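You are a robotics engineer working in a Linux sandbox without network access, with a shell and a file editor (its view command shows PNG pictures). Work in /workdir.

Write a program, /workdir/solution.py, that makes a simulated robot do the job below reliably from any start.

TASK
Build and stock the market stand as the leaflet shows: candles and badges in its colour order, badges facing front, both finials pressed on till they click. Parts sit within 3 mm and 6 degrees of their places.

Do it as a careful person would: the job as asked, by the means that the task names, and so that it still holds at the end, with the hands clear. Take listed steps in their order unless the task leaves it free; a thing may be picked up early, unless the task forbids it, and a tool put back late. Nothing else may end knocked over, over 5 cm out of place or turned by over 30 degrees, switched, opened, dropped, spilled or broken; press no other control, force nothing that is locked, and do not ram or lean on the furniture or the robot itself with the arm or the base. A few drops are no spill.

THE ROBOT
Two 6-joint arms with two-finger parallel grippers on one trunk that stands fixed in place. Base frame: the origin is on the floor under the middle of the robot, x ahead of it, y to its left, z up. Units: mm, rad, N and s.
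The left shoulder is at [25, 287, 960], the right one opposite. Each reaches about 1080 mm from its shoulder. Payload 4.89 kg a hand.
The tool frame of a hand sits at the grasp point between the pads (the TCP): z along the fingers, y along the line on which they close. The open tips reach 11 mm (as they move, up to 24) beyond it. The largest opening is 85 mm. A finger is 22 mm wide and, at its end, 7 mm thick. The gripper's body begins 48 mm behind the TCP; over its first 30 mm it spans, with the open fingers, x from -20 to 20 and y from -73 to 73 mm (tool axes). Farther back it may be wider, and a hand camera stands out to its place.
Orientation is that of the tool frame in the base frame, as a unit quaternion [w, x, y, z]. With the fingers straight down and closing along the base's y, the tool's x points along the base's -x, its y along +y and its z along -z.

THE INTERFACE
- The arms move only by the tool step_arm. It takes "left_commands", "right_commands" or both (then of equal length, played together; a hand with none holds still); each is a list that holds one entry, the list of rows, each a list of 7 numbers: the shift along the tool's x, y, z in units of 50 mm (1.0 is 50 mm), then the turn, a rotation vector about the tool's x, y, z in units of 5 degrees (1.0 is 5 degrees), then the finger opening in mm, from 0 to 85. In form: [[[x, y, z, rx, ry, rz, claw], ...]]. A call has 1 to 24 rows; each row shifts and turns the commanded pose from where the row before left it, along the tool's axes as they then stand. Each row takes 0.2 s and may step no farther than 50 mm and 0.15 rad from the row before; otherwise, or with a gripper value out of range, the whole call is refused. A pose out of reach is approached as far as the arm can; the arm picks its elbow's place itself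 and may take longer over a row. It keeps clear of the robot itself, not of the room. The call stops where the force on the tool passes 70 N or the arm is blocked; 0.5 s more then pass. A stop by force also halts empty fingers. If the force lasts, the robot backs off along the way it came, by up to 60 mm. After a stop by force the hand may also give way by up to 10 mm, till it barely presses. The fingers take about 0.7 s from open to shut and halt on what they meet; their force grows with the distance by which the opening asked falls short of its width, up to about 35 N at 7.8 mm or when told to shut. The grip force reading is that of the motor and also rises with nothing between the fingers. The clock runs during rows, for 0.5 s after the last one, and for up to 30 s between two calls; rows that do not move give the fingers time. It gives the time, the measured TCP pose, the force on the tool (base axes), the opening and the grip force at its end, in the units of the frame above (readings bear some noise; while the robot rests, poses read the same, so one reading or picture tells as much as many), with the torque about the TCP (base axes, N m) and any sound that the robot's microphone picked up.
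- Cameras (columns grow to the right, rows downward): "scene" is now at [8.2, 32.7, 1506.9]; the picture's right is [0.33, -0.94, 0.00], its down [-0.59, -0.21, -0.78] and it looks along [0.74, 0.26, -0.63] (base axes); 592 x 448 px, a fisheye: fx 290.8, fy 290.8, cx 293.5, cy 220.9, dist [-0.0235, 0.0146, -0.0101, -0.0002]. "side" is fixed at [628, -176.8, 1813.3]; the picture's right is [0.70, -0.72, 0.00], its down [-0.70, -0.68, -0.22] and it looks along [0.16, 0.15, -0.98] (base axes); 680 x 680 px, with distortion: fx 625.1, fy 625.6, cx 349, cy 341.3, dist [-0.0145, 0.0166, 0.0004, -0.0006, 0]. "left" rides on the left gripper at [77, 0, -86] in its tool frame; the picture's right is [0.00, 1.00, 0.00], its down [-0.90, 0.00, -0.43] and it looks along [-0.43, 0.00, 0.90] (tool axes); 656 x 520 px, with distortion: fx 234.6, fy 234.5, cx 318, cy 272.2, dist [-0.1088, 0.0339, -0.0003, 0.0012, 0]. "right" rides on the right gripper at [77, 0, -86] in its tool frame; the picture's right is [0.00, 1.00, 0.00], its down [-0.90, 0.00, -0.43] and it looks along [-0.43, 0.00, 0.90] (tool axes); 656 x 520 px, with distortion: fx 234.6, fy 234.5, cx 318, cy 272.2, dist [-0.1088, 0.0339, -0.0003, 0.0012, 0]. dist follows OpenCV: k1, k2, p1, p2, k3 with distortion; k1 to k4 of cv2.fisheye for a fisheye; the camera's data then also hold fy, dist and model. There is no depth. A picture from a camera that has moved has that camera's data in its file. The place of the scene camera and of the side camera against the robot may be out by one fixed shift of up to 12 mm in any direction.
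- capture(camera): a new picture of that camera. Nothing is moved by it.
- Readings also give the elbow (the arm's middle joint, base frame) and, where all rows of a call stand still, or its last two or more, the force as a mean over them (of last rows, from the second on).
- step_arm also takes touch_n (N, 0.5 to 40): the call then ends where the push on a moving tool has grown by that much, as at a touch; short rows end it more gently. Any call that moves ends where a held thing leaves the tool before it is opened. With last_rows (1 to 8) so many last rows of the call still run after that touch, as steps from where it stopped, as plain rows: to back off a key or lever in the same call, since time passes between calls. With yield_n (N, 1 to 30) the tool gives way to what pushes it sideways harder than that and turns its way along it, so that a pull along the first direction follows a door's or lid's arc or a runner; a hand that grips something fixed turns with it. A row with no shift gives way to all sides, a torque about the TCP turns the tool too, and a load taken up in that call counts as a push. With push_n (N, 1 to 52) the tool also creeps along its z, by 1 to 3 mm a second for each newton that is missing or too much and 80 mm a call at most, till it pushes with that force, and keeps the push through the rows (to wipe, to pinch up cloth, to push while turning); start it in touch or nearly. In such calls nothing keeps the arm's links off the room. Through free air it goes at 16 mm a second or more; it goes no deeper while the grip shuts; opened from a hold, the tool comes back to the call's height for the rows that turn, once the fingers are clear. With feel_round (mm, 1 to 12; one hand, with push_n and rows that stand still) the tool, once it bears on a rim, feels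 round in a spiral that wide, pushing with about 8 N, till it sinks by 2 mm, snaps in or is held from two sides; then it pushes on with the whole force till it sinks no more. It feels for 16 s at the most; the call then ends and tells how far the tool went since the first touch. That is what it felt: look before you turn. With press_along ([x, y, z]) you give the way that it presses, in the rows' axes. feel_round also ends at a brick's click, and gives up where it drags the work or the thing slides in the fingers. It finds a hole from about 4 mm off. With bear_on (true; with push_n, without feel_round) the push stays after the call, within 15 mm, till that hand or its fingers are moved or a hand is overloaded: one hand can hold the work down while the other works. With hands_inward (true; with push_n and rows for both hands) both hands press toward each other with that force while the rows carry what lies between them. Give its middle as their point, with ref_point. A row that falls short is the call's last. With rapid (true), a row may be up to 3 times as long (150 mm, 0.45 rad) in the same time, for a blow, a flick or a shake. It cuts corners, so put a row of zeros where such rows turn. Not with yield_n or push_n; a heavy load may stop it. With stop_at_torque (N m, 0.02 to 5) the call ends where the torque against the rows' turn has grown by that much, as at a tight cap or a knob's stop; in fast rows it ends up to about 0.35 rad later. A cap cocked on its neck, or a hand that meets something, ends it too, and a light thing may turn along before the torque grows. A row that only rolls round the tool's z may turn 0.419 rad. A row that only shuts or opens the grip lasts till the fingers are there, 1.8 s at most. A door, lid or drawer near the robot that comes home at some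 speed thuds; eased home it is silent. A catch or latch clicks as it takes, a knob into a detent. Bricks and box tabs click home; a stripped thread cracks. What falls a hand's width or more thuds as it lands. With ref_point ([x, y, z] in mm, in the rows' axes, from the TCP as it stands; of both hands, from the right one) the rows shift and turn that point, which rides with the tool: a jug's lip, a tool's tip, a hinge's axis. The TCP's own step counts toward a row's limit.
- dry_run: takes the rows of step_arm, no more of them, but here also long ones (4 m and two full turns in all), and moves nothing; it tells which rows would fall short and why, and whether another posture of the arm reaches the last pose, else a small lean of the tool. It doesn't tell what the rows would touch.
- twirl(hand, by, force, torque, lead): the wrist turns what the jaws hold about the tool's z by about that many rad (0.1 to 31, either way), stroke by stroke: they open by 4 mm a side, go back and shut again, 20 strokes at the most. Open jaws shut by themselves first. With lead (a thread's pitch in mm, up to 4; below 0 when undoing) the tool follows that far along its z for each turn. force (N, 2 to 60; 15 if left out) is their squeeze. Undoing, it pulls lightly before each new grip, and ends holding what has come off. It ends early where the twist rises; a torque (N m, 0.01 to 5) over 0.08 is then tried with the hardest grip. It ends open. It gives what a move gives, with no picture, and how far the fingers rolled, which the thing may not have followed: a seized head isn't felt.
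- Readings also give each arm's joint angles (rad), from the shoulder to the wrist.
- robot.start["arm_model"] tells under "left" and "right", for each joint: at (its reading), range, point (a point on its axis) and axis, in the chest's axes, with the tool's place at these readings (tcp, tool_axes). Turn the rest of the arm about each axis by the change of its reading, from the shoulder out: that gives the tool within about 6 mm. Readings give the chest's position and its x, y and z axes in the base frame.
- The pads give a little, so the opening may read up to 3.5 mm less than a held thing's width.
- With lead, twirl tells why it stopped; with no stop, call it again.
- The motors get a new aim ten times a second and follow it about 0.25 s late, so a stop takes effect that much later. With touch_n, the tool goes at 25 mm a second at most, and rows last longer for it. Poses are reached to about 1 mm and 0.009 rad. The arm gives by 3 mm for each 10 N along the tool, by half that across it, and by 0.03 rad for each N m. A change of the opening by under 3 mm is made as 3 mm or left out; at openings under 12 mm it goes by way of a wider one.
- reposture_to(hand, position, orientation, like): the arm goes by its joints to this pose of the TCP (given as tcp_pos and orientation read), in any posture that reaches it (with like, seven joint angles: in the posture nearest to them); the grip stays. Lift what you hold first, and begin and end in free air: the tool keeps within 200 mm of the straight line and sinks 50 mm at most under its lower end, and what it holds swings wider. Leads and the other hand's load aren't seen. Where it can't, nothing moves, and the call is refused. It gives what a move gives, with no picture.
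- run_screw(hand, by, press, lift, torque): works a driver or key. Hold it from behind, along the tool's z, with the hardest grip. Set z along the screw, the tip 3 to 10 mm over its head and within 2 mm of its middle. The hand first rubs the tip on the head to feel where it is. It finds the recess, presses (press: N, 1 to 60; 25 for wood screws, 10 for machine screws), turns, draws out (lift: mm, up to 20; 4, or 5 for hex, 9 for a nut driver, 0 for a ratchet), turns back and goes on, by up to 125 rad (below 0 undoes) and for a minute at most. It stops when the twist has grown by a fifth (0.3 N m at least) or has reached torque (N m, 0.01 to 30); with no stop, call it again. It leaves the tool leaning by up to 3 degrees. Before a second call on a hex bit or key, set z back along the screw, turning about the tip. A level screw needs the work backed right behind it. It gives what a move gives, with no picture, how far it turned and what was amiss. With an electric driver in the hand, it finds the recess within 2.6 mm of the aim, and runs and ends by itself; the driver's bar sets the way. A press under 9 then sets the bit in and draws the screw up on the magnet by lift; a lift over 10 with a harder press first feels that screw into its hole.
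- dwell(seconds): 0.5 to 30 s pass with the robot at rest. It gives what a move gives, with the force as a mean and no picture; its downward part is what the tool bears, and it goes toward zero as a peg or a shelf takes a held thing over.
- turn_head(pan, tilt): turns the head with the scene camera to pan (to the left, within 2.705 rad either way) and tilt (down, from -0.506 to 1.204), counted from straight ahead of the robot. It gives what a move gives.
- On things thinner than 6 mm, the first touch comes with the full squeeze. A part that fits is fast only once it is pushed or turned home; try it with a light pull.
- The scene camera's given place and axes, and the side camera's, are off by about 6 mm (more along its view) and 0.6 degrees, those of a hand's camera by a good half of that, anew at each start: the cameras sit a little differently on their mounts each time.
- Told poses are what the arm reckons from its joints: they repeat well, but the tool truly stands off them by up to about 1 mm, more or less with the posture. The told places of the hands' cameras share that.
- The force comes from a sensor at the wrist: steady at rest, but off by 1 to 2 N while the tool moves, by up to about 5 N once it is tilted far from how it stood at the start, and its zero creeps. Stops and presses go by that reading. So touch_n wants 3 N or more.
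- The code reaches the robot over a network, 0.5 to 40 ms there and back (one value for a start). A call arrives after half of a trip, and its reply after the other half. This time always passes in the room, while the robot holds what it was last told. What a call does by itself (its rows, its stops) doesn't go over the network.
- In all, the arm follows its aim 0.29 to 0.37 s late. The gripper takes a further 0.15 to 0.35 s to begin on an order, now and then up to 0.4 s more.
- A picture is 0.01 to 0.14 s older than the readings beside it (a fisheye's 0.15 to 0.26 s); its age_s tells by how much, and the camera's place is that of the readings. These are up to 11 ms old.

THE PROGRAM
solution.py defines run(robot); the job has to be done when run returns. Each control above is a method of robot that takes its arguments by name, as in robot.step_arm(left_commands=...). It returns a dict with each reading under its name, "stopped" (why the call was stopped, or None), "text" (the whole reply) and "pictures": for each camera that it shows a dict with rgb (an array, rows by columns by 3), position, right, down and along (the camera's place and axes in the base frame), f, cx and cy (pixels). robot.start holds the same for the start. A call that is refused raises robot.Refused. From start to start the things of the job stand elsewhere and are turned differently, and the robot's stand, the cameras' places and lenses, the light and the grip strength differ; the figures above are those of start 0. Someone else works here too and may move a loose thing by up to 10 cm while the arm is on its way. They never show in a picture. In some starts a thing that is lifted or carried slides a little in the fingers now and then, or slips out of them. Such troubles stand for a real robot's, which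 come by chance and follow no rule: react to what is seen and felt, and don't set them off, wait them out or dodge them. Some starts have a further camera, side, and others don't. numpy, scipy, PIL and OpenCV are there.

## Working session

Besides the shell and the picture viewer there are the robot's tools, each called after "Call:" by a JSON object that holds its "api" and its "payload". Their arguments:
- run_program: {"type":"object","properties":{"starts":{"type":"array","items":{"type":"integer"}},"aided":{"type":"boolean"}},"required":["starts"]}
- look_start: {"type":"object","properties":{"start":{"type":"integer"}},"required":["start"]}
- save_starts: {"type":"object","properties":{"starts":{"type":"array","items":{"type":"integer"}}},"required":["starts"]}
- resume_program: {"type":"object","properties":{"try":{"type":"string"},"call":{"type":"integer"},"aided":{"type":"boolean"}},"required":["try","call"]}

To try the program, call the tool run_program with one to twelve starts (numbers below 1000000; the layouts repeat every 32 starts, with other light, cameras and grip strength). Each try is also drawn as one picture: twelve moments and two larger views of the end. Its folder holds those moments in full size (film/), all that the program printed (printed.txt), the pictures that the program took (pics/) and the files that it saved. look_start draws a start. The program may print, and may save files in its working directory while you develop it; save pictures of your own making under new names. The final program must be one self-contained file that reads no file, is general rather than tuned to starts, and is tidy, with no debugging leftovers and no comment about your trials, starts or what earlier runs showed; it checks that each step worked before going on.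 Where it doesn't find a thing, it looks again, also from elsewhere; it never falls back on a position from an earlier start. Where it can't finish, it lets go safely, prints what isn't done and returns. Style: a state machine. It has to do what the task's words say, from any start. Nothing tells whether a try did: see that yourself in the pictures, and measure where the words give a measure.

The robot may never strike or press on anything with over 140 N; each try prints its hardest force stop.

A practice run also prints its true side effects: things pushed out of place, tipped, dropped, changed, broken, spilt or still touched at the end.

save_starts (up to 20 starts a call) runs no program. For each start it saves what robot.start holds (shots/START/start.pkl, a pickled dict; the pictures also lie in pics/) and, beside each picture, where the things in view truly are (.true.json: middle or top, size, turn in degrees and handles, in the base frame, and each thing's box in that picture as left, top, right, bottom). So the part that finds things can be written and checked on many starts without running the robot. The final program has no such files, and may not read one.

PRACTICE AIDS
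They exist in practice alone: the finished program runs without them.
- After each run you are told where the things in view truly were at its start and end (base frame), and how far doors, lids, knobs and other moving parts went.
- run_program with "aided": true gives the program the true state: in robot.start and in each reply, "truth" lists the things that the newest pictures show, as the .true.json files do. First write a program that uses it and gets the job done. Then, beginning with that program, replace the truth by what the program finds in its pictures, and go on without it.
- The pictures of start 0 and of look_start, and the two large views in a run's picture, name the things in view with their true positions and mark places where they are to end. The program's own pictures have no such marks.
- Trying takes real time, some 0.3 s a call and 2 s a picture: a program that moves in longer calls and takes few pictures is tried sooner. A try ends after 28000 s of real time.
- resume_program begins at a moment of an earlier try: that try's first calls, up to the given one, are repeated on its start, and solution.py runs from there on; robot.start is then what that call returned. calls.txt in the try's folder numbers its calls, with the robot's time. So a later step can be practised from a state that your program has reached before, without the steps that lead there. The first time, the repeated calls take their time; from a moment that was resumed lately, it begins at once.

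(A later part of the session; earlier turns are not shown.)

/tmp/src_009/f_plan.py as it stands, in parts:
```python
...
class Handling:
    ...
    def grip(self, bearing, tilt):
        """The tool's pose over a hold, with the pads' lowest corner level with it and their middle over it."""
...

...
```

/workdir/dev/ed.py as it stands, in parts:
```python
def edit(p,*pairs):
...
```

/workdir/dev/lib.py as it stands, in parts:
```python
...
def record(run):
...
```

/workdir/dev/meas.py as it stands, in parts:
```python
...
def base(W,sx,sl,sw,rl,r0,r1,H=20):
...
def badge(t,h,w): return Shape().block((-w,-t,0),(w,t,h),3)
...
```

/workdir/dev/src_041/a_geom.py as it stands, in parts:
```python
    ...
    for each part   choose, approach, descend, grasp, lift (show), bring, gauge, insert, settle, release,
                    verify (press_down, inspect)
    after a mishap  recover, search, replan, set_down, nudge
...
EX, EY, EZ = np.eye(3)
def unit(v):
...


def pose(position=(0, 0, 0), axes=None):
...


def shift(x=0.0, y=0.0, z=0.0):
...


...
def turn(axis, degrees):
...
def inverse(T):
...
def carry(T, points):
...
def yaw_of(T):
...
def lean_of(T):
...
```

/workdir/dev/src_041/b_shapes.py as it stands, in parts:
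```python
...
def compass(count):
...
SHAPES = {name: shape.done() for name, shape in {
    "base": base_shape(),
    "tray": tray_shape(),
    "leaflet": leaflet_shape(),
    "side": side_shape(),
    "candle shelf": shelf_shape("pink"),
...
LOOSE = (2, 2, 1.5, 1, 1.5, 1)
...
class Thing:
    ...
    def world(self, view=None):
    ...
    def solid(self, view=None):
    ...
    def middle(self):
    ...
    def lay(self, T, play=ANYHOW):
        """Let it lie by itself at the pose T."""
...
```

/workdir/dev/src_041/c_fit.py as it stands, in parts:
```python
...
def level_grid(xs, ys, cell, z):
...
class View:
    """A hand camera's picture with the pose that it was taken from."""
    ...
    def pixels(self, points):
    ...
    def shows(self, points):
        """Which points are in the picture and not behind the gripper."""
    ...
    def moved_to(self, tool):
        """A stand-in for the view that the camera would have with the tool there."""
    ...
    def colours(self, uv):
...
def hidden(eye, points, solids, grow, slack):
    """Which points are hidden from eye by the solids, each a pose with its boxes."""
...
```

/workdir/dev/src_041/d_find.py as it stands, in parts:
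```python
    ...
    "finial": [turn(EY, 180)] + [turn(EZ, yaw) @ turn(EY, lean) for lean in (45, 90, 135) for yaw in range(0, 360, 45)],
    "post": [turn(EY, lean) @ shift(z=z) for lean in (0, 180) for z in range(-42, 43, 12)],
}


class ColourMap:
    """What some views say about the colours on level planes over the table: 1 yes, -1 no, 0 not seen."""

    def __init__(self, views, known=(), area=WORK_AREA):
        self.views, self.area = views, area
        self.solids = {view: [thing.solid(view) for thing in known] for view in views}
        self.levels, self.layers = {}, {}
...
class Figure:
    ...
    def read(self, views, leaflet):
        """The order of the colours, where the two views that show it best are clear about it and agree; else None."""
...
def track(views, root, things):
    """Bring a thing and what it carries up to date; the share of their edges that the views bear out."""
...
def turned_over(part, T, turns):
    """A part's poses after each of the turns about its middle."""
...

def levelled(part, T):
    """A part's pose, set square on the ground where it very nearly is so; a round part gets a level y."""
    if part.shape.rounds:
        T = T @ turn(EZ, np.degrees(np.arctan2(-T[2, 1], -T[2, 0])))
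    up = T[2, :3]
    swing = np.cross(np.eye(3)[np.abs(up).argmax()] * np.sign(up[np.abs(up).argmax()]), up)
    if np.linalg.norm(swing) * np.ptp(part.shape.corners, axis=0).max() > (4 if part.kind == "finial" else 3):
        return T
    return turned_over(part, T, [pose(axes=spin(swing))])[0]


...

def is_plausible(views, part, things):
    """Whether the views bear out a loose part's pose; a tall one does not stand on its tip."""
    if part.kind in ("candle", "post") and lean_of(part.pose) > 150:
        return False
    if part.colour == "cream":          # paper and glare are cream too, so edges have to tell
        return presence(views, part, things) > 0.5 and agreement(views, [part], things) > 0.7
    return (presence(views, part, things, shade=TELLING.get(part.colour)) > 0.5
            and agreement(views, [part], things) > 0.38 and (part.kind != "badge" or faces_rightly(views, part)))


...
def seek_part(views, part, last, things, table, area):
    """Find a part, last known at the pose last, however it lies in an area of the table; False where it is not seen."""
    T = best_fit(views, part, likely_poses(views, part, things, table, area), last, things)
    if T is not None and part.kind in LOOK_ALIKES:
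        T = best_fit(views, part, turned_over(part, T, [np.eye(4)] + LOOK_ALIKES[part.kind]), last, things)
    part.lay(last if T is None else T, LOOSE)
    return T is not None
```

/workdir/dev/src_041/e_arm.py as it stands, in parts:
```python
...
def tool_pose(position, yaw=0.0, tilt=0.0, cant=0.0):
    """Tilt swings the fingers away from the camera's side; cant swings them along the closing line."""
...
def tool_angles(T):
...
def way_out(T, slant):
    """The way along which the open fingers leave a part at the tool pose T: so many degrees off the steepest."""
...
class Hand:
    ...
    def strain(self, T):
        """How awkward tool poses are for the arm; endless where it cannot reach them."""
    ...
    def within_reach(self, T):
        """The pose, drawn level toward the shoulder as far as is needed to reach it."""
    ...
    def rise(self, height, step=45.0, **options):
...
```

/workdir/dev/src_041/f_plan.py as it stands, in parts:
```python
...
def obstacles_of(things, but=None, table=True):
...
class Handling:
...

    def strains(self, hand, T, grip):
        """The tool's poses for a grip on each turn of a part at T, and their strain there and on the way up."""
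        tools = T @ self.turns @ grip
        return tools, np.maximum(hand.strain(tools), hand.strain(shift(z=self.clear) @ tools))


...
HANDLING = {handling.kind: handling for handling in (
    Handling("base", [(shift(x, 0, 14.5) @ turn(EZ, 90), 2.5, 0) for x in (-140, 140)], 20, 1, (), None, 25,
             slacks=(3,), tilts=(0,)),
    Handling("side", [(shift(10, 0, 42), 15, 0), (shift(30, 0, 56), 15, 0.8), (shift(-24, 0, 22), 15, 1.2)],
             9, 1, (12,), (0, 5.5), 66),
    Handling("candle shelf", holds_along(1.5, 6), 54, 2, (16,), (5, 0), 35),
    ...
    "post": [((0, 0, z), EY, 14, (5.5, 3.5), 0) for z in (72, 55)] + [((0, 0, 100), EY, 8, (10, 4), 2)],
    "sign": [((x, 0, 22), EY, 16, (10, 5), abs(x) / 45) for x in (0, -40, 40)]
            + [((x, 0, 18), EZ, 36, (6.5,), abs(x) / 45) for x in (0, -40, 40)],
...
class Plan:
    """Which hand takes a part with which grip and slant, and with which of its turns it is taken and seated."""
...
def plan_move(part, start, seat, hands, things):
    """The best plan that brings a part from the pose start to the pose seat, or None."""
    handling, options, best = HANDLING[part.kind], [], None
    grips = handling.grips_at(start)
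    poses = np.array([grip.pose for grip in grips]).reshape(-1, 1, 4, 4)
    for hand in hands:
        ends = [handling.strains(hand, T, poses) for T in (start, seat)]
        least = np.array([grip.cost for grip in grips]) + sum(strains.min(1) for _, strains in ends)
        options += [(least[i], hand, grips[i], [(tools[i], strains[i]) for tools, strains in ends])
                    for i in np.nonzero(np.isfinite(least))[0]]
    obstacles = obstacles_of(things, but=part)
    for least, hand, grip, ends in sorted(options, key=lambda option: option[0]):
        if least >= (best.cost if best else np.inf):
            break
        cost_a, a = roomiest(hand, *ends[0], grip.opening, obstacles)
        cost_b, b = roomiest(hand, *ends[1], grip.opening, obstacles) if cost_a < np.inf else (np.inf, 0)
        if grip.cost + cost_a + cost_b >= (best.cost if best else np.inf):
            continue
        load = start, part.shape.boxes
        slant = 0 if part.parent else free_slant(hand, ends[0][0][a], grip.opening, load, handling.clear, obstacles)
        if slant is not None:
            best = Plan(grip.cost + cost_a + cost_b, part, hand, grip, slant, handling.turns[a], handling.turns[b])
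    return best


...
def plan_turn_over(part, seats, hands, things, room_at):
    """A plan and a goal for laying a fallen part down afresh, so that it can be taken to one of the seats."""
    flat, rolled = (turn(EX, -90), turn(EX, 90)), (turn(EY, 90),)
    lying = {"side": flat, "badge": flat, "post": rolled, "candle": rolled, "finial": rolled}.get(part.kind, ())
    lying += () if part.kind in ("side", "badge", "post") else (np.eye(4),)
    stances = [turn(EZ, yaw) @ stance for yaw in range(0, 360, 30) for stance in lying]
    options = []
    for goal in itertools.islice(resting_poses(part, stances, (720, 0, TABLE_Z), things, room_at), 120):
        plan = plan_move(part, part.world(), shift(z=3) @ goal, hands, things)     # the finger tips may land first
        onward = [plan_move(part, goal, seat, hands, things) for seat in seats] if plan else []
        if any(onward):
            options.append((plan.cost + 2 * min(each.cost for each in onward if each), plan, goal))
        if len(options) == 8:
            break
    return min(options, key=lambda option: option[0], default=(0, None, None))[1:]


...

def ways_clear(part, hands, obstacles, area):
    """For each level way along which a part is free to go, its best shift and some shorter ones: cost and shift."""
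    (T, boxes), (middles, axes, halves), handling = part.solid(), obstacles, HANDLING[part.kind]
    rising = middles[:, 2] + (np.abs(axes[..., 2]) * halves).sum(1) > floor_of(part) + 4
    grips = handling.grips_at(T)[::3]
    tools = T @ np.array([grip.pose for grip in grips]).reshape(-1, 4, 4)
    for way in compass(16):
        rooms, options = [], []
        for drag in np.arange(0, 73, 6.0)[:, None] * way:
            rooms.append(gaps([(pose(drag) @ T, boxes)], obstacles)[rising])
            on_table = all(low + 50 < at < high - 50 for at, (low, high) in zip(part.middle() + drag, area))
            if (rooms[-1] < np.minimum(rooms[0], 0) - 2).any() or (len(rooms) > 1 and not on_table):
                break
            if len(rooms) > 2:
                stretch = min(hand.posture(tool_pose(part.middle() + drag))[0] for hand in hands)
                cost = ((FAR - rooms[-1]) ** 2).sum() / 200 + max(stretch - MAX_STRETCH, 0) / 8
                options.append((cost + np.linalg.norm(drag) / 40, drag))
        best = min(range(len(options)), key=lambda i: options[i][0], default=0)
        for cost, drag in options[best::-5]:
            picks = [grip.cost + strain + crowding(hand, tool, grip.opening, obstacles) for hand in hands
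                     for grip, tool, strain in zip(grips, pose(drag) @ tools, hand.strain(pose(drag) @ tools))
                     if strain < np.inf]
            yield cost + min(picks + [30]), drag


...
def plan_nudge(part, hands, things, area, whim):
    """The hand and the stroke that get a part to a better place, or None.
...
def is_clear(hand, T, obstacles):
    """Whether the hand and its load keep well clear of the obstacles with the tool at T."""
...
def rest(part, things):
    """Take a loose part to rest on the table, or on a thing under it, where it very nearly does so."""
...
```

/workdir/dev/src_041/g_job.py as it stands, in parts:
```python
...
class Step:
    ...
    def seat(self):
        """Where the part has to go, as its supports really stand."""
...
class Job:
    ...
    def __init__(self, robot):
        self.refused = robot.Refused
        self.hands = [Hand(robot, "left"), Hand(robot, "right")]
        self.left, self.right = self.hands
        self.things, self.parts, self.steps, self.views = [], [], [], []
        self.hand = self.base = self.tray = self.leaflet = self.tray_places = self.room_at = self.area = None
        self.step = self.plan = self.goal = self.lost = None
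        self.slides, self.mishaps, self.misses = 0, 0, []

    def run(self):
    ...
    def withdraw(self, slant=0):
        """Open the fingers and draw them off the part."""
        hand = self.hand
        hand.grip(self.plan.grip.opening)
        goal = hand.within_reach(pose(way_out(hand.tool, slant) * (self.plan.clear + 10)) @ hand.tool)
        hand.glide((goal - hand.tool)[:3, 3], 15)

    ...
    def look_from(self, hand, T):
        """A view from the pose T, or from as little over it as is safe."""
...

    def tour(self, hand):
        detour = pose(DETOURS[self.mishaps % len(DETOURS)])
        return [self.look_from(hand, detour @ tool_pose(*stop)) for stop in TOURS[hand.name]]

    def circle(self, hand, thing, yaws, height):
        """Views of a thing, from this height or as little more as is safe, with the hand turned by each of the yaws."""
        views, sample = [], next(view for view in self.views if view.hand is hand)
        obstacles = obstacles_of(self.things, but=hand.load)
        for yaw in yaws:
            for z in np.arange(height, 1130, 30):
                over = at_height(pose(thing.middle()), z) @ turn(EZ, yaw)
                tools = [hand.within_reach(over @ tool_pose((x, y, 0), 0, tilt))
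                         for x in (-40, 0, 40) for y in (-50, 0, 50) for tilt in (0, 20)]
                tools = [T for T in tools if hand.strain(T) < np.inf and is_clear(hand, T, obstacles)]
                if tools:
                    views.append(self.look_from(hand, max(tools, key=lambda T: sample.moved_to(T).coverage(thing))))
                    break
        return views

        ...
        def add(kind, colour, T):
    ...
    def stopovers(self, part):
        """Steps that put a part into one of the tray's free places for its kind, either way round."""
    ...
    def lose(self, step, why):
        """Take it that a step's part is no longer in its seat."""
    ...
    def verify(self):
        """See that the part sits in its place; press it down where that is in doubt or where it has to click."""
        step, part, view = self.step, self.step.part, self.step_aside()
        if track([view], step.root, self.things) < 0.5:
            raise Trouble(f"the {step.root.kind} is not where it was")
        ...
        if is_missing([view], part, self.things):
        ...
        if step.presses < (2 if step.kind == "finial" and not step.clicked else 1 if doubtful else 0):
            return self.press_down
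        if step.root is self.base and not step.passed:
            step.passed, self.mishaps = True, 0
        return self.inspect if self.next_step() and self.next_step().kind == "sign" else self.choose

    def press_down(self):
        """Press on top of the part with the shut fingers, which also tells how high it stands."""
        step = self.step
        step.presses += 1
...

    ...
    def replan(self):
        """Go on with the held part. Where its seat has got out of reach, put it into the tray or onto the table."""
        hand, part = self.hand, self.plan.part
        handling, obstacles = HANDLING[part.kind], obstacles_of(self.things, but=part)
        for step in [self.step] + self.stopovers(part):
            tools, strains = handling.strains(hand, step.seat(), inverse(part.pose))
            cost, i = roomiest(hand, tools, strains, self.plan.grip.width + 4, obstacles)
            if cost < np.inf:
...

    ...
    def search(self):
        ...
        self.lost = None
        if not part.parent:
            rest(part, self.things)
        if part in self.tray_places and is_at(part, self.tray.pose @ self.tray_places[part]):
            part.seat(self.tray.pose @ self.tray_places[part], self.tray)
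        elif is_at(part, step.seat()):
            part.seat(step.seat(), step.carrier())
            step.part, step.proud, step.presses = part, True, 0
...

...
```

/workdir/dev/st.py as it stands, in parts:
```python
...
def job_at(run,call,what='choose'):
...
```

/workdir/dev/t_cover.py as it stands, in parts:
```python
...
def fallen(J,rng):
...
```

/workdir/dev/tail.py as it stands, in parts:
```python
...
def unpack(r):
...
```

View /workdir/v/a.png

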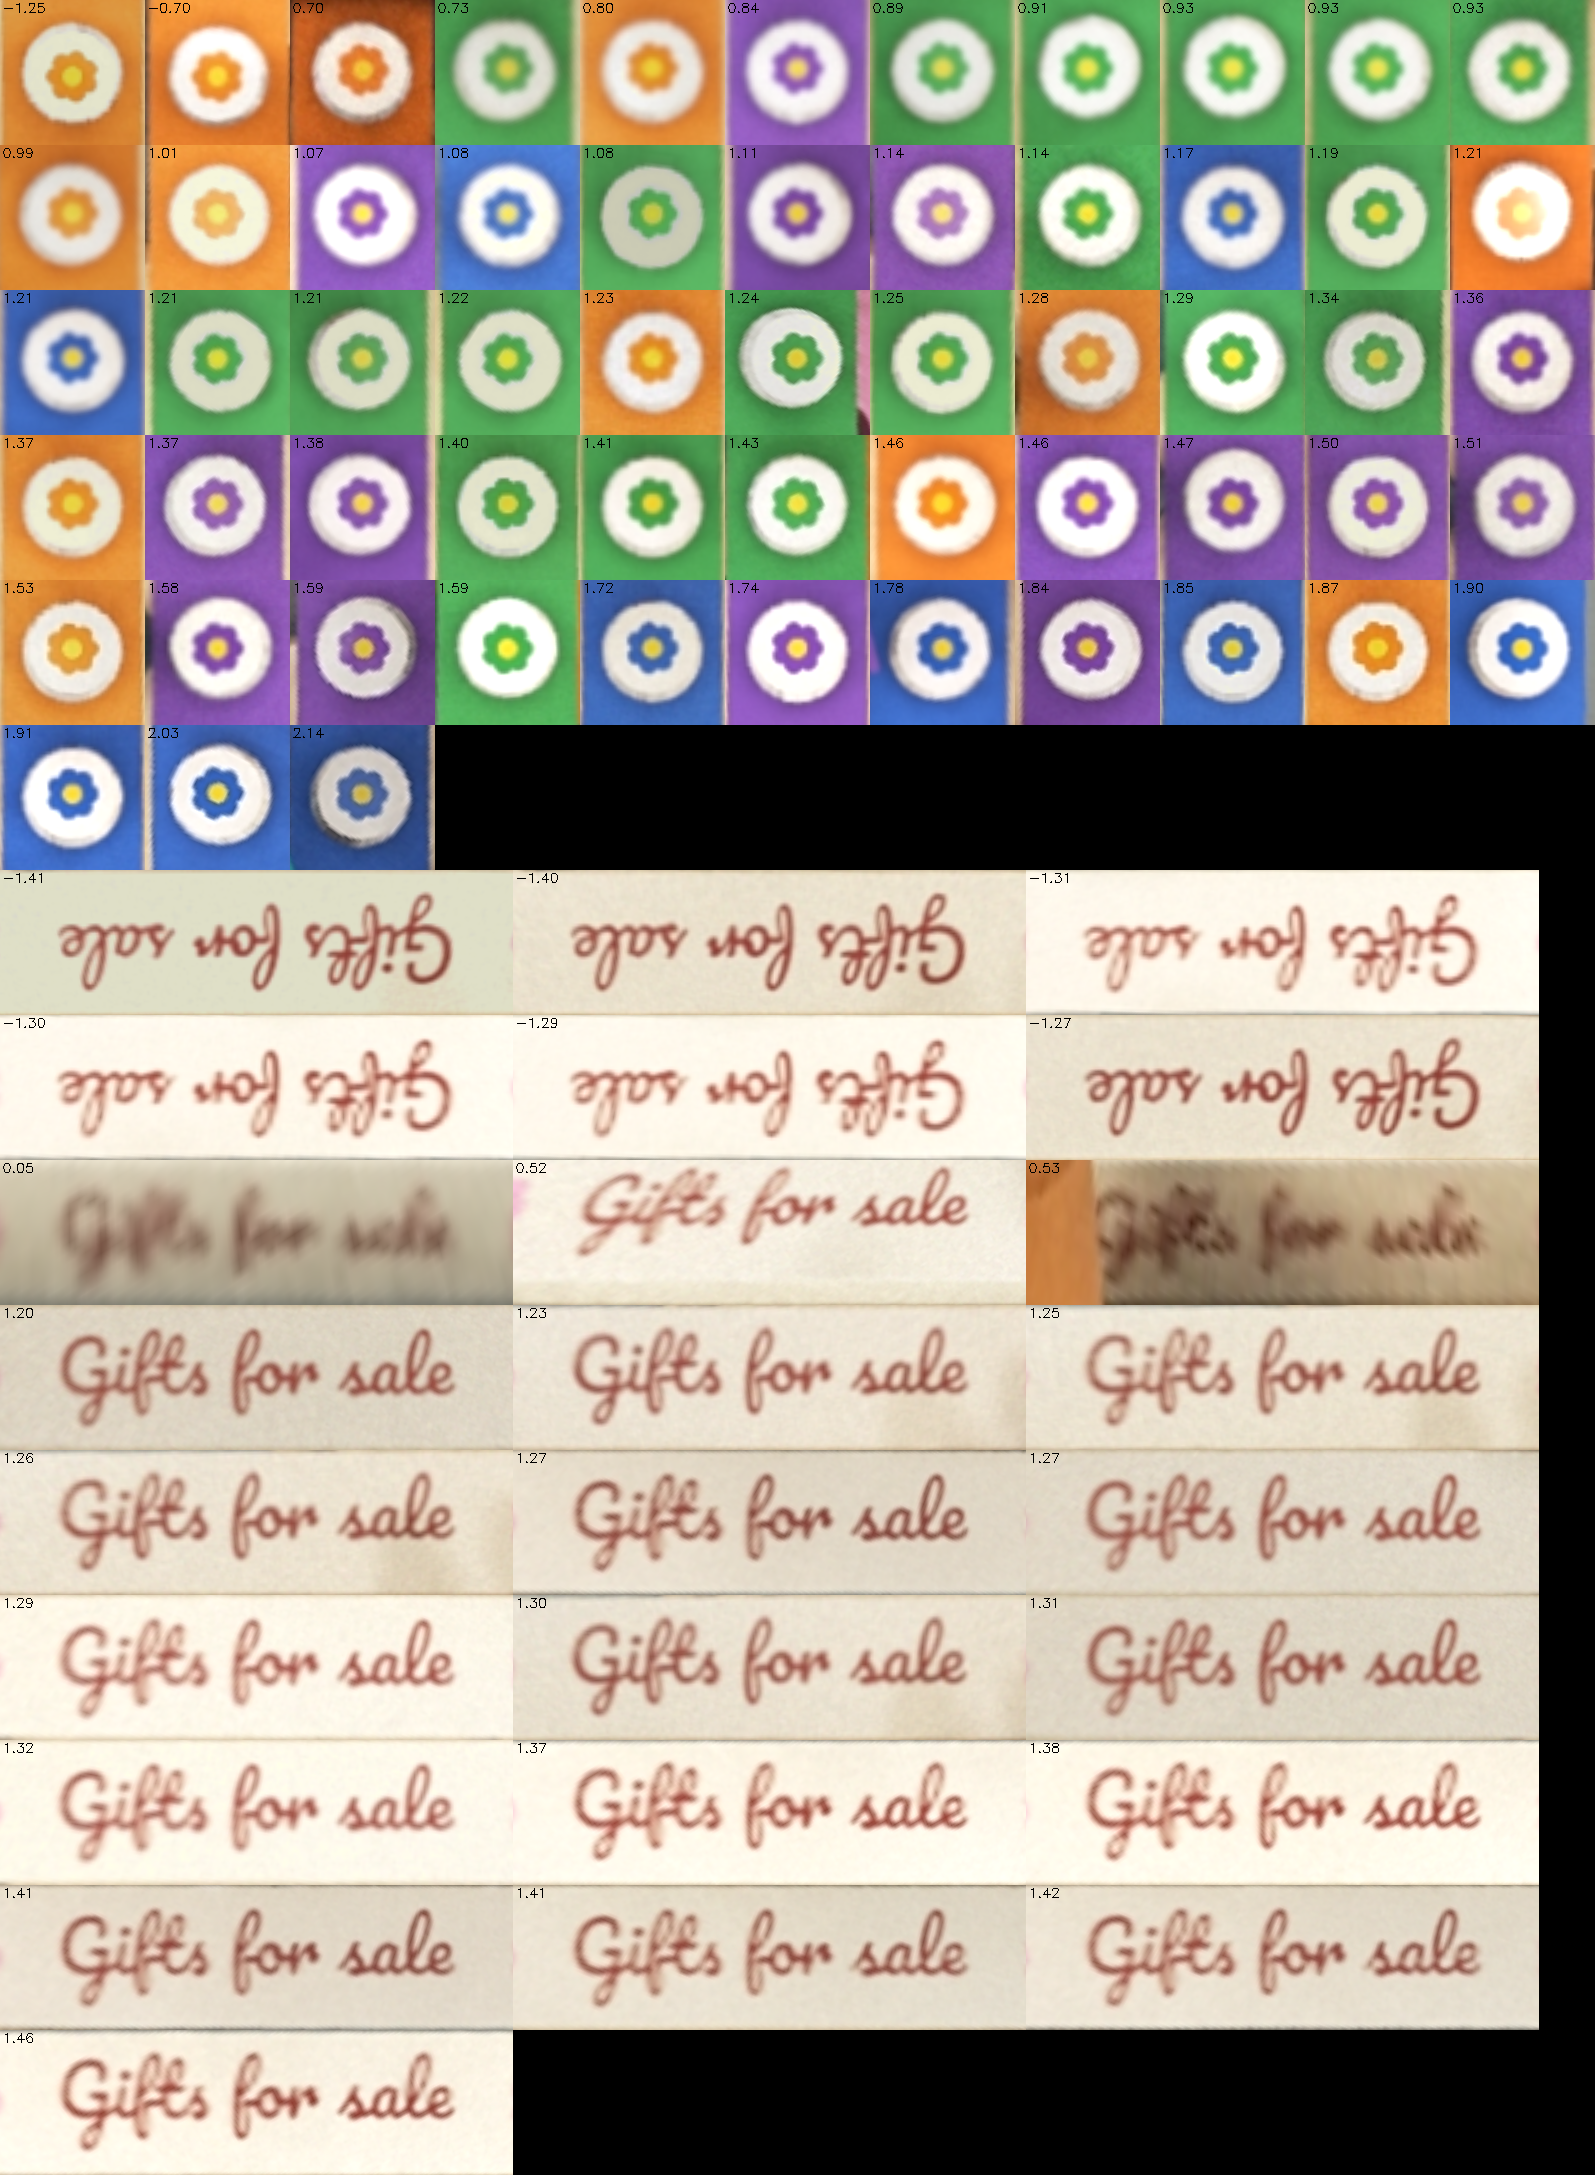

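```bash
cd /workdir; cat > /tmp/e1.py <<'E'
exec(open('/workdir/dev/ed.py').read())
edit('d_find.py',
('''for z in range(-42, 43, 12)],
}
''','''for z in range(-42, 43, 12)],
}

PETALS = np.array(compass(7))
LETTERS = np.c_[(9, 44, -21, -29, -40, -4, -20, -20, -26, -45, -2), (0, -2, 4, -6, 9, -7, 9, -3, 9, 8, 9), [0] * 11]
PRINTS = {                      # a part's printed faces (x right, y up), with spots on them that are inked and bare
    "badge": ([shift(0, -5, 28) @ turn(EX, 90)], 5.3 * PETALS, -6.6 * PETALS),
    "sign": ([turn(EZ, yaw) @ shift(0, -8, 18) @ turn(EX, 90) for yaw in (0, 180)], LETTERS, -LETTERS),
}
'''),
('''def is_plausible(''','''def is_upside_down(views, part):
    """Whether the print on a part shows that its top is where its pose has its foot."""
    faces, *spots = PRINTS.get(part.kind, ([],))
    shifts, lead = level_grid((-4, 4.1), (-4, 4.1), 0.4, 0.0).reshape(-1, 1, 3), 0.0
    for view, face, way in itertools.product(views, [part.world() @ face for face in faces], (1, -1)):
        if unit((view.eye - face)[:3, 3]) @ face[:3, 2] > 0.45 and view.shows(carry(face, np.vstack(spots))).all():
            inked, bare = [view.colours(view.pixels(carry(face, shifts + way * each))).min(2).mean(1) for each in spots]
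            lead += way * ((bare - inked) / (bare + inked + 1)).max()
    log("print", round(float(lead), 2), quiet=not faces)  #dev
    return lead < -0.04 * np.sqrt(len(views))


def is_plausible('''))
edit('f_plan.py',
('''    flat, rolled = (turn(EX, -90), turn(EX, 90)), (turn(EY, 90),)
    lying = {"side": flat, "badge": flat, "post": rolled, "candle": rolled, "finial": rolled}.get(part.kind, ())
    lying += () if part.kind in ("side", "badge", "post") else (np.eye(4),)
''','''    upright, flat, tipped = [np.eye(4)], [turn(EX, -90), turn(EX, 90)], [turn(EY, 90)]
    lying = {"side": flat, "badge": flat, "post": tipped, "candle": tipped + upright, "finial": tipped + upright,
             "sign": upright if lean_of(part.world()) < 45 else tipped}.get(part.kind, upright)
'''),
('''its best shift and some shorter ones: cost and shift."""''','''its roomiest shift and some others: cost and shift."""'''),
('''in options[best::-5]:''','''in options[best::-5] + options[best + 4::4]:'''),
('''def ways_clear(''','''def plan_reading(badge, samples, things):
    """The hand and the pose with the best view of a standing badge's front, given a sample of each hand's views."""
    face, obstacles, options = badge.world() @ PRINTS["badge"][0][0], obstacles_of(things), []
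    flower, others = carry(face, 8 * PETALS), [thing.solid() for thing in things if thing is not badge]
    for aside, up, away in itertools.product((0, -25, 25), (30, 40, 50), (110, 140, 180, 220)):
        eye = carry(face @ turn(EY, aside) @ turn(EX, -up), away * EZ)
        if not hidden(eye, flower, others, 1.0, 1.0).any():
            for sample, yaw, tilt in itertools.product(samples, range(-150, 151, 30), (-20, 0, 20, 40)):
                T = tool_pose(eye, yaw, tilt) @ pose(-sample.hand.mount[:3, 3])
                blur = away / (unit(eye - face[:3, 3]) @ face[:3, 2])
                options.append((blur + 10 * sample.hand.strain(np.array([T, shift(z=80) @ T])).max(), sample, T))
    return next(((sample.hand, T) for cost, sample, T in sorted(options, key=lambda option: option[0])
                 if cost < np.inf and sample.moved_to(T).shows(flower).all() and is_clear(sample.hand, T, obstacles)),
                None)


def ways_clear('''))
E
python /tmp/e1.py; grep -n "stopover\|== .* tray" runs/040_start3*/log.txt | grep badge | cut -c1-130 | head -40
```

```text
runs/040_start300/log.txt:268:[303 501s p68] == orange badge left [90. 42.  0.] 11.1 tray
runs/040_start300/log.txt:366:[453 746s p89] == orange badge right [-90.  42.  -0.] 6.7 tray
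runs/040_start301/log.txt:563:[561 1067s p132] == green badge left [90. 42.  0.] 9.3 tray
runs/040_start302/log.txt:267:[300 486s p68] == orange badge right [90. 42.  0.] 10.3 tray
runs/040_start304/log.txt:287:[315 487s p67] == purple badge left [-90.  34.  -0.] 3.2 tray
runs/040_start306/log.txt:284:[304 469s p67] == purple badge right [-90.  50.  -0.] 7.6 tray
runs/040_start307/log.txt:339:[386 660s p91] == orange badge right [90. 35.  0.] 14.7 tray
runs/040_start308/log.txt:285:[278 447s p66] == orange badge right [90. 51.  0.] 8.9 tray
runs/040_start310/log.txt:505:[502 1000s p126] == purple badge right [90. 49.  0.] 8.3 tray
```

```bash
cd /workdir; cat > /tmp/e2.py <<'E'
exec(open('/workdir/dev/ed.py').read())
edit('f_plan.py',
('''    lying = {"side": flat, "badge": flat, "post": tipped, "candle": tipped + upright, "finial": tipped + upright,
             "sign": upright if lean_of(part.world()) < 45 else tipped}.get(part.kind, upright)
''','''    lying = {"side": flat, "badge": flat, "post": tipped,
             "candle shelf": upright, "badge shelf": upright}.get(part.kind, tipped + upright)
'''),
('''    def strains(self, hand, T, grip):
        """The tool's poses for a grip on each turn of a part at T, and their strain there and on the way up."""
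        tools = T @ self.turns @ grip
        return tools, np.maximum(hand.strain(tools), hand.strain(shift(z=self.clear) @ tools))
''','''    def rise(self, T, tools):
        """How far the hand has to rise from these poses to be clear of a part at the pose T."""
        top = carry(T, SHAPES[self.kind].corners)[:, 2].max()
        return self.clear if lean_of(T) < 6 else np.maximum(self.clear, top + 35 - tools[..., 2, 3])

    def strains(self, hand, T, grip):
        """The tool's poses for a grip on each turn of a part at T, and their strain there and on the way up."""
        tools = T @ self.turns @ grip
        raised = tools.copy()
        raised[..., 2, 3] += self.rise(T, tools)
        return tools, np.maximum(hand.strain(tools), hand.strain(raised))
'''),
('''            best = Plan(grip.cost + cost_a + cost_b, part, hand, grip, slant, handling.turns[a], handling.turns[b])
''','''            best = Plan(grip.cost + cost_a + cost_b, part, hand, grip, slant, handling.turns[a], handling.turns[b])
            best.clear = handling.rise(start, ends[0][0][a])
'''))
edit('g_job.py',
('''        hand = self.hand
        hand.grip(self.plan.grip.opening)
        goal = hand.within_reach(pose(way_out(hand.tool, slant) * (self.plan.clear + 10)) @ hand.tool)
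''','''        hand, part = self.hand, self.plan.part
        hand.grip(self.plan.grip.opening)
        clear = HANDLING[part.kind].rise(part.world(), hand.tool)
        goal = hand.within_reach(pose(way_out(hand.tool, slant) * (clear + 10)) @ hand.tool)
'''),
('''            return self.press_down
        if step.root is self.base and not step.passed:''','''            return self.press_down
        if step.kind == "badge" and part in self.fallen:
            return self.read_badge
        if step.root is self.base and not step.passed:'''),
('''    def press_down(self):''','''    def read_badge(self):
        """Look at the front of a badge that has lain on it, and so may have been stood on its head."""
        step, part = self.step, self.step.part
        self.fallen.remove(part)
        found = plan_reading(part, [self.sample(hand) for hand in self.hands], self.things)
        if found:
            views = [self.look_from(*found)]
            track(views, step.root, self.things)
            if is_upside_down(views, part):
                part.pose = on_its_head(part, part.home)
                self.lose(step, "the badge is upside down")
        return self.choose if step.root is self.tray else self.verify

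    def press_down(self):'''),
('''        views, sample = [], next(view for view in self.views if view.hand is hand)
''','''        views, sample = [], self.sample(hand)
'''),
('''    def tour(self, hand):''','''    def sample(self, hand):
        return next(view for view in self.views if view.hand is hand)

    def tour(self, hand):'''),
('''        self.slides, self.mishaps, self.misses = 0, 0, []
''','''        self.slides, self.mishaps, self.misses, self.fallen = 0, 0, [], set()
'''),
('''        if not part.parent:
            rest(part, self.things)
''','''        if not part.parent:
            self.fallen.add(part)
            if is_upside_down(views, part):
                part.pose = on_its_head(part, part.pose)
            rest(part, self.things)
'''))
edit('d_find.py',
('''def levelled(part, T):''','''def on_its_head(part, T):
    return turned_over(part, T, [turn(EY, 180)])[0]


def levelled(part, T):'''))
E
python /tmp/e2.py; grep -n "def search" -B12 -A32 src/g_job.py | head -30
```

```text
700-
701-    def views_round(self, part, height):
702-        hand = self.left if part.middle()[1] > 60 else self.right
703-        hand.claw = 20.0
704-        return self.circle(hand, part, (0, -65, 65), height)
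705-
706-    def seek(self, views, part):
707-        """Whether the views show the part somewhere on the table, and closer ones bear that out."""
708-        known = part, part.world(), self.things, self.area
709-        return (seek_part(views, *known, self.area)
710-                and seek_part(views + self.views_round(part, 880), *known, around(part.middle(), 60)))
711-
712:    def search(self):
713-        """Look for a part that is not where it was taken to be: round its old place, then all over the table."""
714-        part, step, self.plan, self.goal = self.lost, self.step, None, None
715-        if distance(part.world(), self.tray.pose) < 260:
716-            self.use(self.right)
717-            self.find_again(self.tray)
718-        views = self.views_round(part, 960)
719-        track(views, part, self.things)
720-        log("search", part.middle(), round(presence(views, part, self.things), 2), edge_count(views, [part], self.things))  #dev
721-        if presence(views, part, self.things) < 0.7 or agreement(views, [part], self.things) < 0.85:
722-            if not (self.seek(views, part) or self.seek(self.tour(self.left) + self.tour(self.right), part)):
723-                raise Trouble("the part is not to be seen")
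724-            log("found", part.middle(), part.world()[:3, 2], part.world()[:3, 1])  #dev
725-        self.lost = None
726-        if not part.parent:
727-            self.fallen.add(part)
728-            if is_upside_down(views, part):
729-                part.pose = on_its_head(part, part.pose)
```

```bash
cd /workdir; cat > /tmp/e3.py <<'E'
exec(open('/workdir/dev/ed.py').read())
edit('g_job.py',
('''        if step.kind == "badge" and part in self.fallen:
            return self.read_badge
''',''),
('''            step.passed, self.mishaps = True, 0
''','''            step.passed, self.mishaps = True, 0
        if part in self.unread:
            return self.read_badge
'''),
('self.fallen.remove(part)','self.unread.remove(part)'),
('self.misses, self.fallen =','self.misses, self.unread ='),
('''        return self.choose if step.root is self.tray else self.verify
''','''        return self.choose
'''),
('''            self.fallen.add(part)
            if is_upside_down(views, part):
                part.pose = on_its_head(part, part.pose)
            rest(part, self.things)
''','''            rest(part, self.things)
        if part.kind == "badge" and part.world()[2, 1] > -0.7 and lean_of(part.world()) > 45:
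            self.unread.add(part)
'''),
('''"""Look at the front of a badge that has lain on it, and so may have been stood on its head."""''',
 '''"""Look at a badge that has lain with its front hidden, and so may have been stood on its head."""'''))
edit('d_find.py',
('''    part.lay(last if T is None else T, LOOSE)
''','''    part.lay(last if T is None else T, LOOSE)
    if T is not None and is_upside_down(views, part):
        part.pose = on_its_head(part, T)
'''))
edit('a_geom.py',('verify (press_down, inspect)','verify (press_down, read_badge, inspect)'))
E
python /tmp/e3.py; cat > /tmp/u8.py <<'E'
exec(open('/workdir/dev/st.py').read())
def show(p): return p and (round(float(p.cost),1),p.hand.name,p.grip.pose[:3,3].round(),p.grip.width,p.slant,round(float(p.clear)))
for run,call in (('040_start302',818),('040_start305',645),('023_start192',637),('023_start197',681),('023_start198',684),('023_start199',664),('040_start310',1010)):
    J,b=job_at(run,call,'choose'); step=J.steps[14]; t=time.time()
    if not all(s.part for s in step.supports): seat=J.base.pose@step.place
    else: seat=step.seat()
    p,g=plan_turn_over(b,[seat],J.hands,J.things,J.room_at)
    print(run,show(p),round(time.time()-t,1))
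    if p:
        q=plan_move(b,g,seat,J.hands,J.things)
        print('   ',g[:3,3].round(),tool_angles(b.world()@p.pick_turn@p.grip.pose).round(),tool_angles(g@p.seat_turn@p.grip.pose).round(),show(q),tool_angles(g@q.pick_turn@q.grip.pose).round(),tool_angles(seat@q.seat_turn@q.grip.pose).round())
    else:
        t=time.time(); n=plan_nudge(b,J.hands,J.things,J.area,1); print('   nudge',n and (n[2]-n[1])[:3,3],n and (inverse(b.world())@n[1])[:3,3],round(time.time()-t,1))
for run,call in (('040_start300',303),('040_start302',300),('040_start304',315),('040_start306',304),('040_start308',278)):
    J,b=job_at(run,call,'choose')
    rec=record(run); sm={}
    for c in range(1,60):
        for n,p in (unpack(rec[c]).get('pictures') or {}).items():
            if n in('left','right') and n not in sm: sm[n]=View(J.left if n=='left' else J.right,p,20)
    for st in J.stopovers(b)[-2:]:
        b.seat(st.seat(),J.tray); t=time.time()
        for h in J.hands: h.claw=h.opening=20
        f=plan_reading(b,list(sm.values()),J.things)
        if f:
            e=(f[1]@f[0].mount)[:3,3]-b.middle(); print(run,b.middle().round(),round(yaw_of(b.world())),f[0].name,tool_angles(f[1]).round(),round(np.linalg.norm(e)),round(-unit(e)@b.world()[:3,1],2),round(time.time()-t,1))
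        else: print(run,None)
E
time python /tmp/u8.py
```

```text
040_start302 (3.6, 'left', array([ -6., -19.,  18.]), 36, 0, 58) 1.8
    [ 756. -411.  852.] [152. -32.   0.] [-60.  58.   0.] (4.5, 'right', array([-16.,   0.,  35.]), 16, 0, 131) [-150.  -64.    0.] [92. 26.  0.]
040_start305 (1.4, 'left', array([ -8., -18.,  18.]), 36, 0, 58) 2.5
    [651. -84. 852.] [-25.  40.   0.] [-150.  -50.    0.] (3.8, 'right', array([-16.,   0.,  35.]), 16, 0, 131) [-60. -64.  -0.] [-12.  26.   0.]
023_start192 (1.6, 'left', array([  8., -18.,  18.]), 36, 0, 58) 7.9
    [691. 444. 852.] [  4.  38. -24.] [150. -49.  -0.] (4.0, 'left', array([-16.,   0.,  35.]), 16, 0, 131) [ 60. -64.   0.] [-89.  26.  -0.]
023_start197 (1.8, 'left', array([ -7., -18.,  18.]), 36, 0, 58) 3.8
    [756.  11. 852.] [27. 40.  2.] [ 60. -51.   0.] (4.0, 'right', array([-16.,   0.,  35.]), 16, 0, 131) [150. -64.   0.] [21. 26. -0.]
023_start198 None 3.3
   nudge [ 0. 53.  0.] [ 5.5 10.6 53.8] 1.3
023_start199 (4.3, 'left', array([ 6., 19., 18.]), 36, 0, 58) 4.0
    [789. 476. 852.] [  2. -32.  -0.] [-30.  58.   0.] (4.1, 'left', array([-16.,   0.,  35.]), 16, 0, 131) [-120.  -64.    0.] [-21.  26.   0.]
040_start310 None 0.9
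   nudge [-60.1  24.9   0. ] [125.  -18.8  28.8] 30.3
040_start300 [ 707. -292.  772.] -90 right [-60.  40.  -0.] 113 0.87 1.0
040_start300 [ 711. -292.  772.] 90 right [-150.   20.   -0.] 142 0.79 1.0
040_start302 [ 790. -345.  772.] -90 right [-60.  40.  -0.] 113 0.87 1.1
040_start302 [ 794. -345.  772.] 90 right [-150.   20.   -0.] 142 0.79 0.9
040_start304 [ 760. -245.  772.] -90 right [-60.  40.  -0.] 113 0.87 0.9
040_start304 [ 764. -245.  772.] 90 right [-150.   40.   -0.] 142 0.79 1.0
040_start306 [ 757. -392.  772.] -90 right [-60.  40.  -0.] 113 0.87 1.0
040_start306 [ 761. -392.  772.] 90 right [-150.   20.   -0.] 142 0.79 0.9
040_start308 [ 757. -342.  772.] -90 right [-60.  40.  -0.] 113 0.87 0.9
040_start308 [ 761. -342.  772.] 90 right [-150.   40.   -0.] 142 0.79 1.0
real	1m12.318s
user	1m11.111s
sys	0m1.243s
```

```bash
cd /workdir; cat > /tmp/e4.py <<'E'
exec(open('/workdir/dev/ed.py').read())
edit('f_plan.py',
('''[((x, 0, 22), EY, 16, (10, 5), abs(x) / 45) for x in (0, -40, 40)]''','''[((x, 0, z), EY, 16, (10, 5), abs(x) / 45 + (z - 22) / 8) for x in (0, -40, 40) for z in (22, 28)]'''))
E
python /tmp/e4.py; sed -i "s/,('040_start310',1010))/)/; s/^for run,call in (('040_start300'.*/for run,call in ():/" /tmp/u8.py; python /tmp/u8.py; for s in 302 305 310; do grep -n "TROUBLE" runs/040_start$s/log.txt | grep -B1 -m1 -A1 "slipped\|left" >/dev/null; grep -A25 "== cream sign" runs/040_start$s/log.txt | grep -m3 "TROUBLE\|state search\|state recover" | cut -c1-110; done; for s in 304 306; do grep -A40 "== purple badge.*tray" runs/040_start$s/log.txt | grep -m1 "state verify"; grep -B45 "== purple badge.*tray" runs/040_start$s/log.txt | grep "state search" | tail -1; done; cat swap.py; grep -n "MAX_LEAN =\|MAX_STRETCH =\|MAX_LEAN," src/e_arm.py
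```

```text
040_start302 (3.6, 'left', array([ -6., -19.,  18.]), 36, 0, 58) 1.2
    [ 756. -411.  852.] [152. -32.   0.] [-60.  58.   0.] (2.9, 'right', array([-13.,   0.,  38.]), 16, 0, 134) [-150.  -56.    0.] [92. 34.  0.]
040_start305 (1.4, 'left', array([ -8., -18.,  18.]), 36, 0, 58) 2.0
    [651. -84. 852.] [-25.  40.   0.] [-150.  -50.    0.] (2.6, 'right', array([-13.,   0.,  38.]), 16, 0, 134) [-60. -56.  -0.] [-12.  34.  -0.]
023_start192 (1.6, 'left', array([  8., -18.,  18.]), 36, 0, 58) 3.2
    [691. 444. 852.] [  4.  38. -24.] [150. -49.  -0.] (2.6, 'left', array([-13.,   0.,  38.]), 16, 0, 134) [ 60. -56.   0.] [-89.  34.  -0.]
023_start197 (1.8, 'left', array([ -7., -18.,  18.]), 36, 0, 58) 2.9
    [756.  11. 852.] [27. 40.  2.] [ 60. -51.   0.] (2.8, 'right', array([-13.,   0.,  38.]), 16, 0, 134) [150. -56.  -0.] [21. 34. -0.]
023_start198 None 3.2
   nudge [ 0. 53.  0.] [ 5.5 10.6 53.8] 2.1
023_start199 (4.3, 'left', array([ 6., 19., 18.]), 36, 0, 58) 6.6
    [789. 476. 852.] [  2. -32.  -0.] [-30.  58.   0.] (2.8, 'left', array([-13.,   0.,  38.]), 16, 0, 134) [-120.  -56.    0.] [-21.  34.   0.]
[773 1204s p166] TROUBLE bring the part slipped out of the fingers
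. [773 1204s p166] state recover
. [778 1210s p167] state search
[622 968s p138] TROUBLE bring dev drop
. [622 968s p138] state recover
. [627 974s p139] state search
[982 1834s p233] TROUBLE bring dev drop
. [982 1834s p233] state recover
. [992 1848s p236] state search
. [353 544s p74] state verify
. [298 459s p61] state search
. [336 533s p74] state verify
. [287 441s p61] state search
# swap.py RUN CALL: replay a run with its own code, and go on with the code in src from that call
import sys,glob
run,call=sys.argv[1],int(sys.argv[2])
old=open(f'/workdir/runs/{run}/solution.py').read()
new=''.join(open(f).read() for f in sorted(glob.glob('/workdir/src/*.py')))
old+=f'''
RESUME = ({run!r}, {call})
NEW_SOURCE = {new!r}
_dump = Recorder.dump
def _swap(s, x):
    _dump(s, x)
    if CLOCK['calls'] + 1 == {call} and s.i:
        import gc
        G = globals(); olds = {{v: k for k, v in G.items() if isinstance(v, type) and v.__module__ == G['__name__'] and k not in ('Recorder', 'Trouble')}}
        objs = [o for o in gc.get_objects() if type(o) in olds]; keep = G['run']
        exec(compile(NEW_SOURCE, 'new', 'exec'), G); G['run'] = keep
        for o in objs:
            o.__class__ = G[olds[type(o)].replace('DropJob', 'Job')]
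            if isinstance(o, Thing): o.shape = SHAPES[o.kind]
        Step.passed = False
        log('SWAPPED')
Recorder.dump = _swap
'''
open('/workdir/solution.py','w').write(old)
8:MAX_STRETCH = ARM_LENGTH - 9.0
9:MAX_ROLL, MAX_LEAN = 168.0, 70.0
```

```bash
cd /workdir; grep -n "RESUME" -A2 dev/tail.py | head -30; sed -i "s/Step.passed = False/Job.unread = set()/" swap.py; cat >> swap.py <<'E'
if len(sys.argv)>3:
    pairs=[(sys.argv[i],int(sys.argv[i+1])) for i in range(1,len(sys.argv),2)]
    T={p:float(next(l for l in open(f'/workdir/runs/{p[0]}/calls.txt') if l.split()[0]==str(p[1])).split()[1]) for p in pairs}
    old=old.replace(f"CLOCK['calls'] + 1 == {call} and","CLOCK['calls'] + 1 == RESUME[1] and")+f'''
_run = run
def run(robot):
    global RESUME
    T = {T!r}
    RESUME = min(T, key=lambda p: abs(T[p] - robot.start['t']))
    _run(robot)
'''
    open('/workdir/solution.py','w').write(old); print(T)
E
python swap.py 040_start305 626 040_start306 335 040_start302 777 040_start304 352; python -m py_compile solution.py
```

```text
62:RESUME = None
63-DROPS = None
64-class DropJob(Job):
--
120:    r = Recorder(robot, load_record(RESUME[0]), RESUME[1]) if RESUME else Recorder(robot)
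121-    try:
122-        J = (DropJob if DROPS else Job)(r); J.run()
{('040_start305', 626): 973.9, ('040_start306', 335): 531.8, ('040_start302', 777): 1210.2, ('040_start304', 352): 542.2}
```

Call:
{"api": "resume_program", "payload": {"try": "040_start305", "call": 626}}

```text
start 305: the program ran to its end; ended at 1348 s after 205 calls; force stops 0; side effects: none; picture: runs/042_start305/film.png
truly, at the start (base frame, mm): stall stand base middle [772.0, -7.0, 750.0], turned -12.0 degrees; stepped side middle [900.0, -347.0, 794.0], turned -91.0 degrees; stepped side middle [899.0, -402.0, 794.0], turned -91.0 degrees; badge shelf middle [775.0, 255.0, 762.0], turned -24.0 degrees; candle shelf middle [812.0, 337.0, 762.0], turned -24.0 degrees; badge card middle [710.0, -279.0, 772.0], turned -91.0 degrees; badge card middle [707.0, -395.0, 772.0], turned -91.0 degrees; badge card middle [711.0, -221.0, 772.0], turned -91.0 degrees; badge card middle [708.0, -337.0, 772.0], turned -91.0 degrees; stall candle middle [776.0, -338.0, 786.0], turned -91.0 degrees; stall candle middle [779.0, -222.0, 786.0], turned -91.0 degrees; stall candle middle [774.0, -396.0, 786.0], turned -91.0 degrees; stall candle middle [777.0, -280.0, 786.0], turned -91.0 degrees; sign post middle [949.0, -224.0, 809.0], turned -91.0 degrees; sign post middle [947.0, -284.0, 809.0], turned -91.0 degrees; stall sign middle [744.0, 187.0, 774.0], turned -24.0 degrees
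truly, at the end (base frame, mm): stall stand base middle [772.0, -7.0, 750.0], turned -12.0 degrees; stepped side middle [651.0, 19.0, 798.0], turned -12.0 degrees; stepped side middle [895.0, -32.0, 798.0], turned -12.0 degrees; badge shelf middle [779.0, 23.0, 838.0], turned -12.0 degrees; candle shelf middle [767.0, -35.0, 802.0], turned -12.0 degrees; badge card middle [714.0, 33.0, 863.0], turned -12.0 degrees; badge card middle [758.0, 24.0, 863.0], turned -12.0 degrees; badge card middle [800.0, 15.0, 863.0], turned -12.0 degrees; badge card middle [843.0, 6.0, 863.0], turned -12.0 degrees; stall candle middle [687.0, -19.0, 803.0], turned -42.0 degrees; stall candle middle [741.0, -30.0, 803.0], turned -11.0 degrees; stall candle middle [793.0, -41.0, 803.0], turned -12.0 degrees; stall candle middle [845.0, -52.0, 803.0], turned -23.0 degrees; sign post middle [878.0, 3.0, 896.0], turned -80.0 degrees; sign post middle [682.0, 44.0, 896.0], turned -101.0 degrees; stall sign middle [780.0, 23.0, 932.0], turned -12.0 degrees
The leaflet shows the badges blue, orange, purple, green and the candles yellow, purple, green, red.
brown side: dev drop
purple badge: dev drop
yellow candle: dev drop
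amber post: dev drop
cream sign: dev drop
The stand is built and stocked.
{'calls': 831, 't': 1348.2, 'pics': 176} 641 205
```

Call:
{"api": "resume_program", "payload": {"try": "040_start306", "call": 335}}

```text
start 306: the program ran to its end; ended at 1190 s after 437 calls; force stops 0; side effects: none; picture: runs/043_start306/film.png
truly, at the start (base frame, mm): stall stand base middle [851.0, 19.0, 750.0], turned 141.0 degrees; stepped side middle [950.0, -340.0, 794.0], turned -90.0 degrees; stepped side middle [950.0, -395.0, 794.0], turned -90.0 degrees; badge shelf middle [850.0, 290.0, 762.0], turned 0.0 degrees; candle shelf middle [850.0, 380.0, 762.0], turned 0.0 degrees; badge card middle [757.0, -276.0, 772.0], turned -90.0 degrees; badge card middle [757.0, -392.0, 772.0], turned -90.0 degrees; badge card middle [757.0, -218.0, 772.0], turned -90.0 degrees; badge card middle [757.0, -334.0, 772.0], turned -90.0 degrees; stall candle middle [825.0, -334.0, 786.0], turned -90.0 degrees; stall candle middle [825.0, -218.0, 786.0], turned -90.0 degrees; stall candle middle [825.0, -392.0, 786.0], turned -90.0 degrees; stall candle middle [825.0, -276.0, 786.0], turned -90.0 degrees; sign post middle [995.0, -215.0, 809.0], turned -90.0 degrees; sign post middle [995.0, -275.0, 809.0], turned -90.0 degrees; stall sign middle [769.0, 222.0, 774.0], turned -173.0 degrees
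truly, at the end (base frame, mm): stall stand base middle [773.0, 0.0, 750.0], turned -102.0 degrees; stepped side middle [748.0, -123.0, 798.0], turned -102.0 degrees; stepped side middle [801.0, 122.0, 798.0], turned -102.0 degrees; badge shelf middle [803.0, -7.0, 838.0], turned -102.0 degrees; candle shelf middle [746.0, 6.0, 802.0], turned -102.0 degrees; badge card middle [813.0, 58.0, 863.0], turned -102.0 degrees; badge card middle [804.0, 15.0, 863.0], turned -102.0 degrees; badge card middle [795.0, -27.0, 863.0], turned 78.0 degrees; badge card middle [786.0, -71.0, 863.0], turned -102.0 degrees; stall candle middle [762.0, 85.0, 803.0], turned -87.0 degrees; stall candle middle [751.0, 33.0, 803.0], turned -87.0 degrees; stall candle middle [740.0, -20.0, 803.0], turned -73.0 degrees; stall candle middle [728.0, -72.0, 803.0], turned -87.0 degrees; sign post middle [782.0, -105.0, 896.0], turned -87.0 degrees; sign post middle [824.0, 91.0, 896.0], turned -57.0 degrees; stall sign middle [803.0, -7.0, 932.0], turned 78.0 degrees
The leaflet shows the badges blue, orange, purple, green and the candles yellow, purple, green, red.
brown side: dev drop
purple badge: dev drop
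purple badge: the part does not go in
The stand is built and stocked.
{'calls': 772, 't': 1190.1, 'pics': 157} 890 128
```

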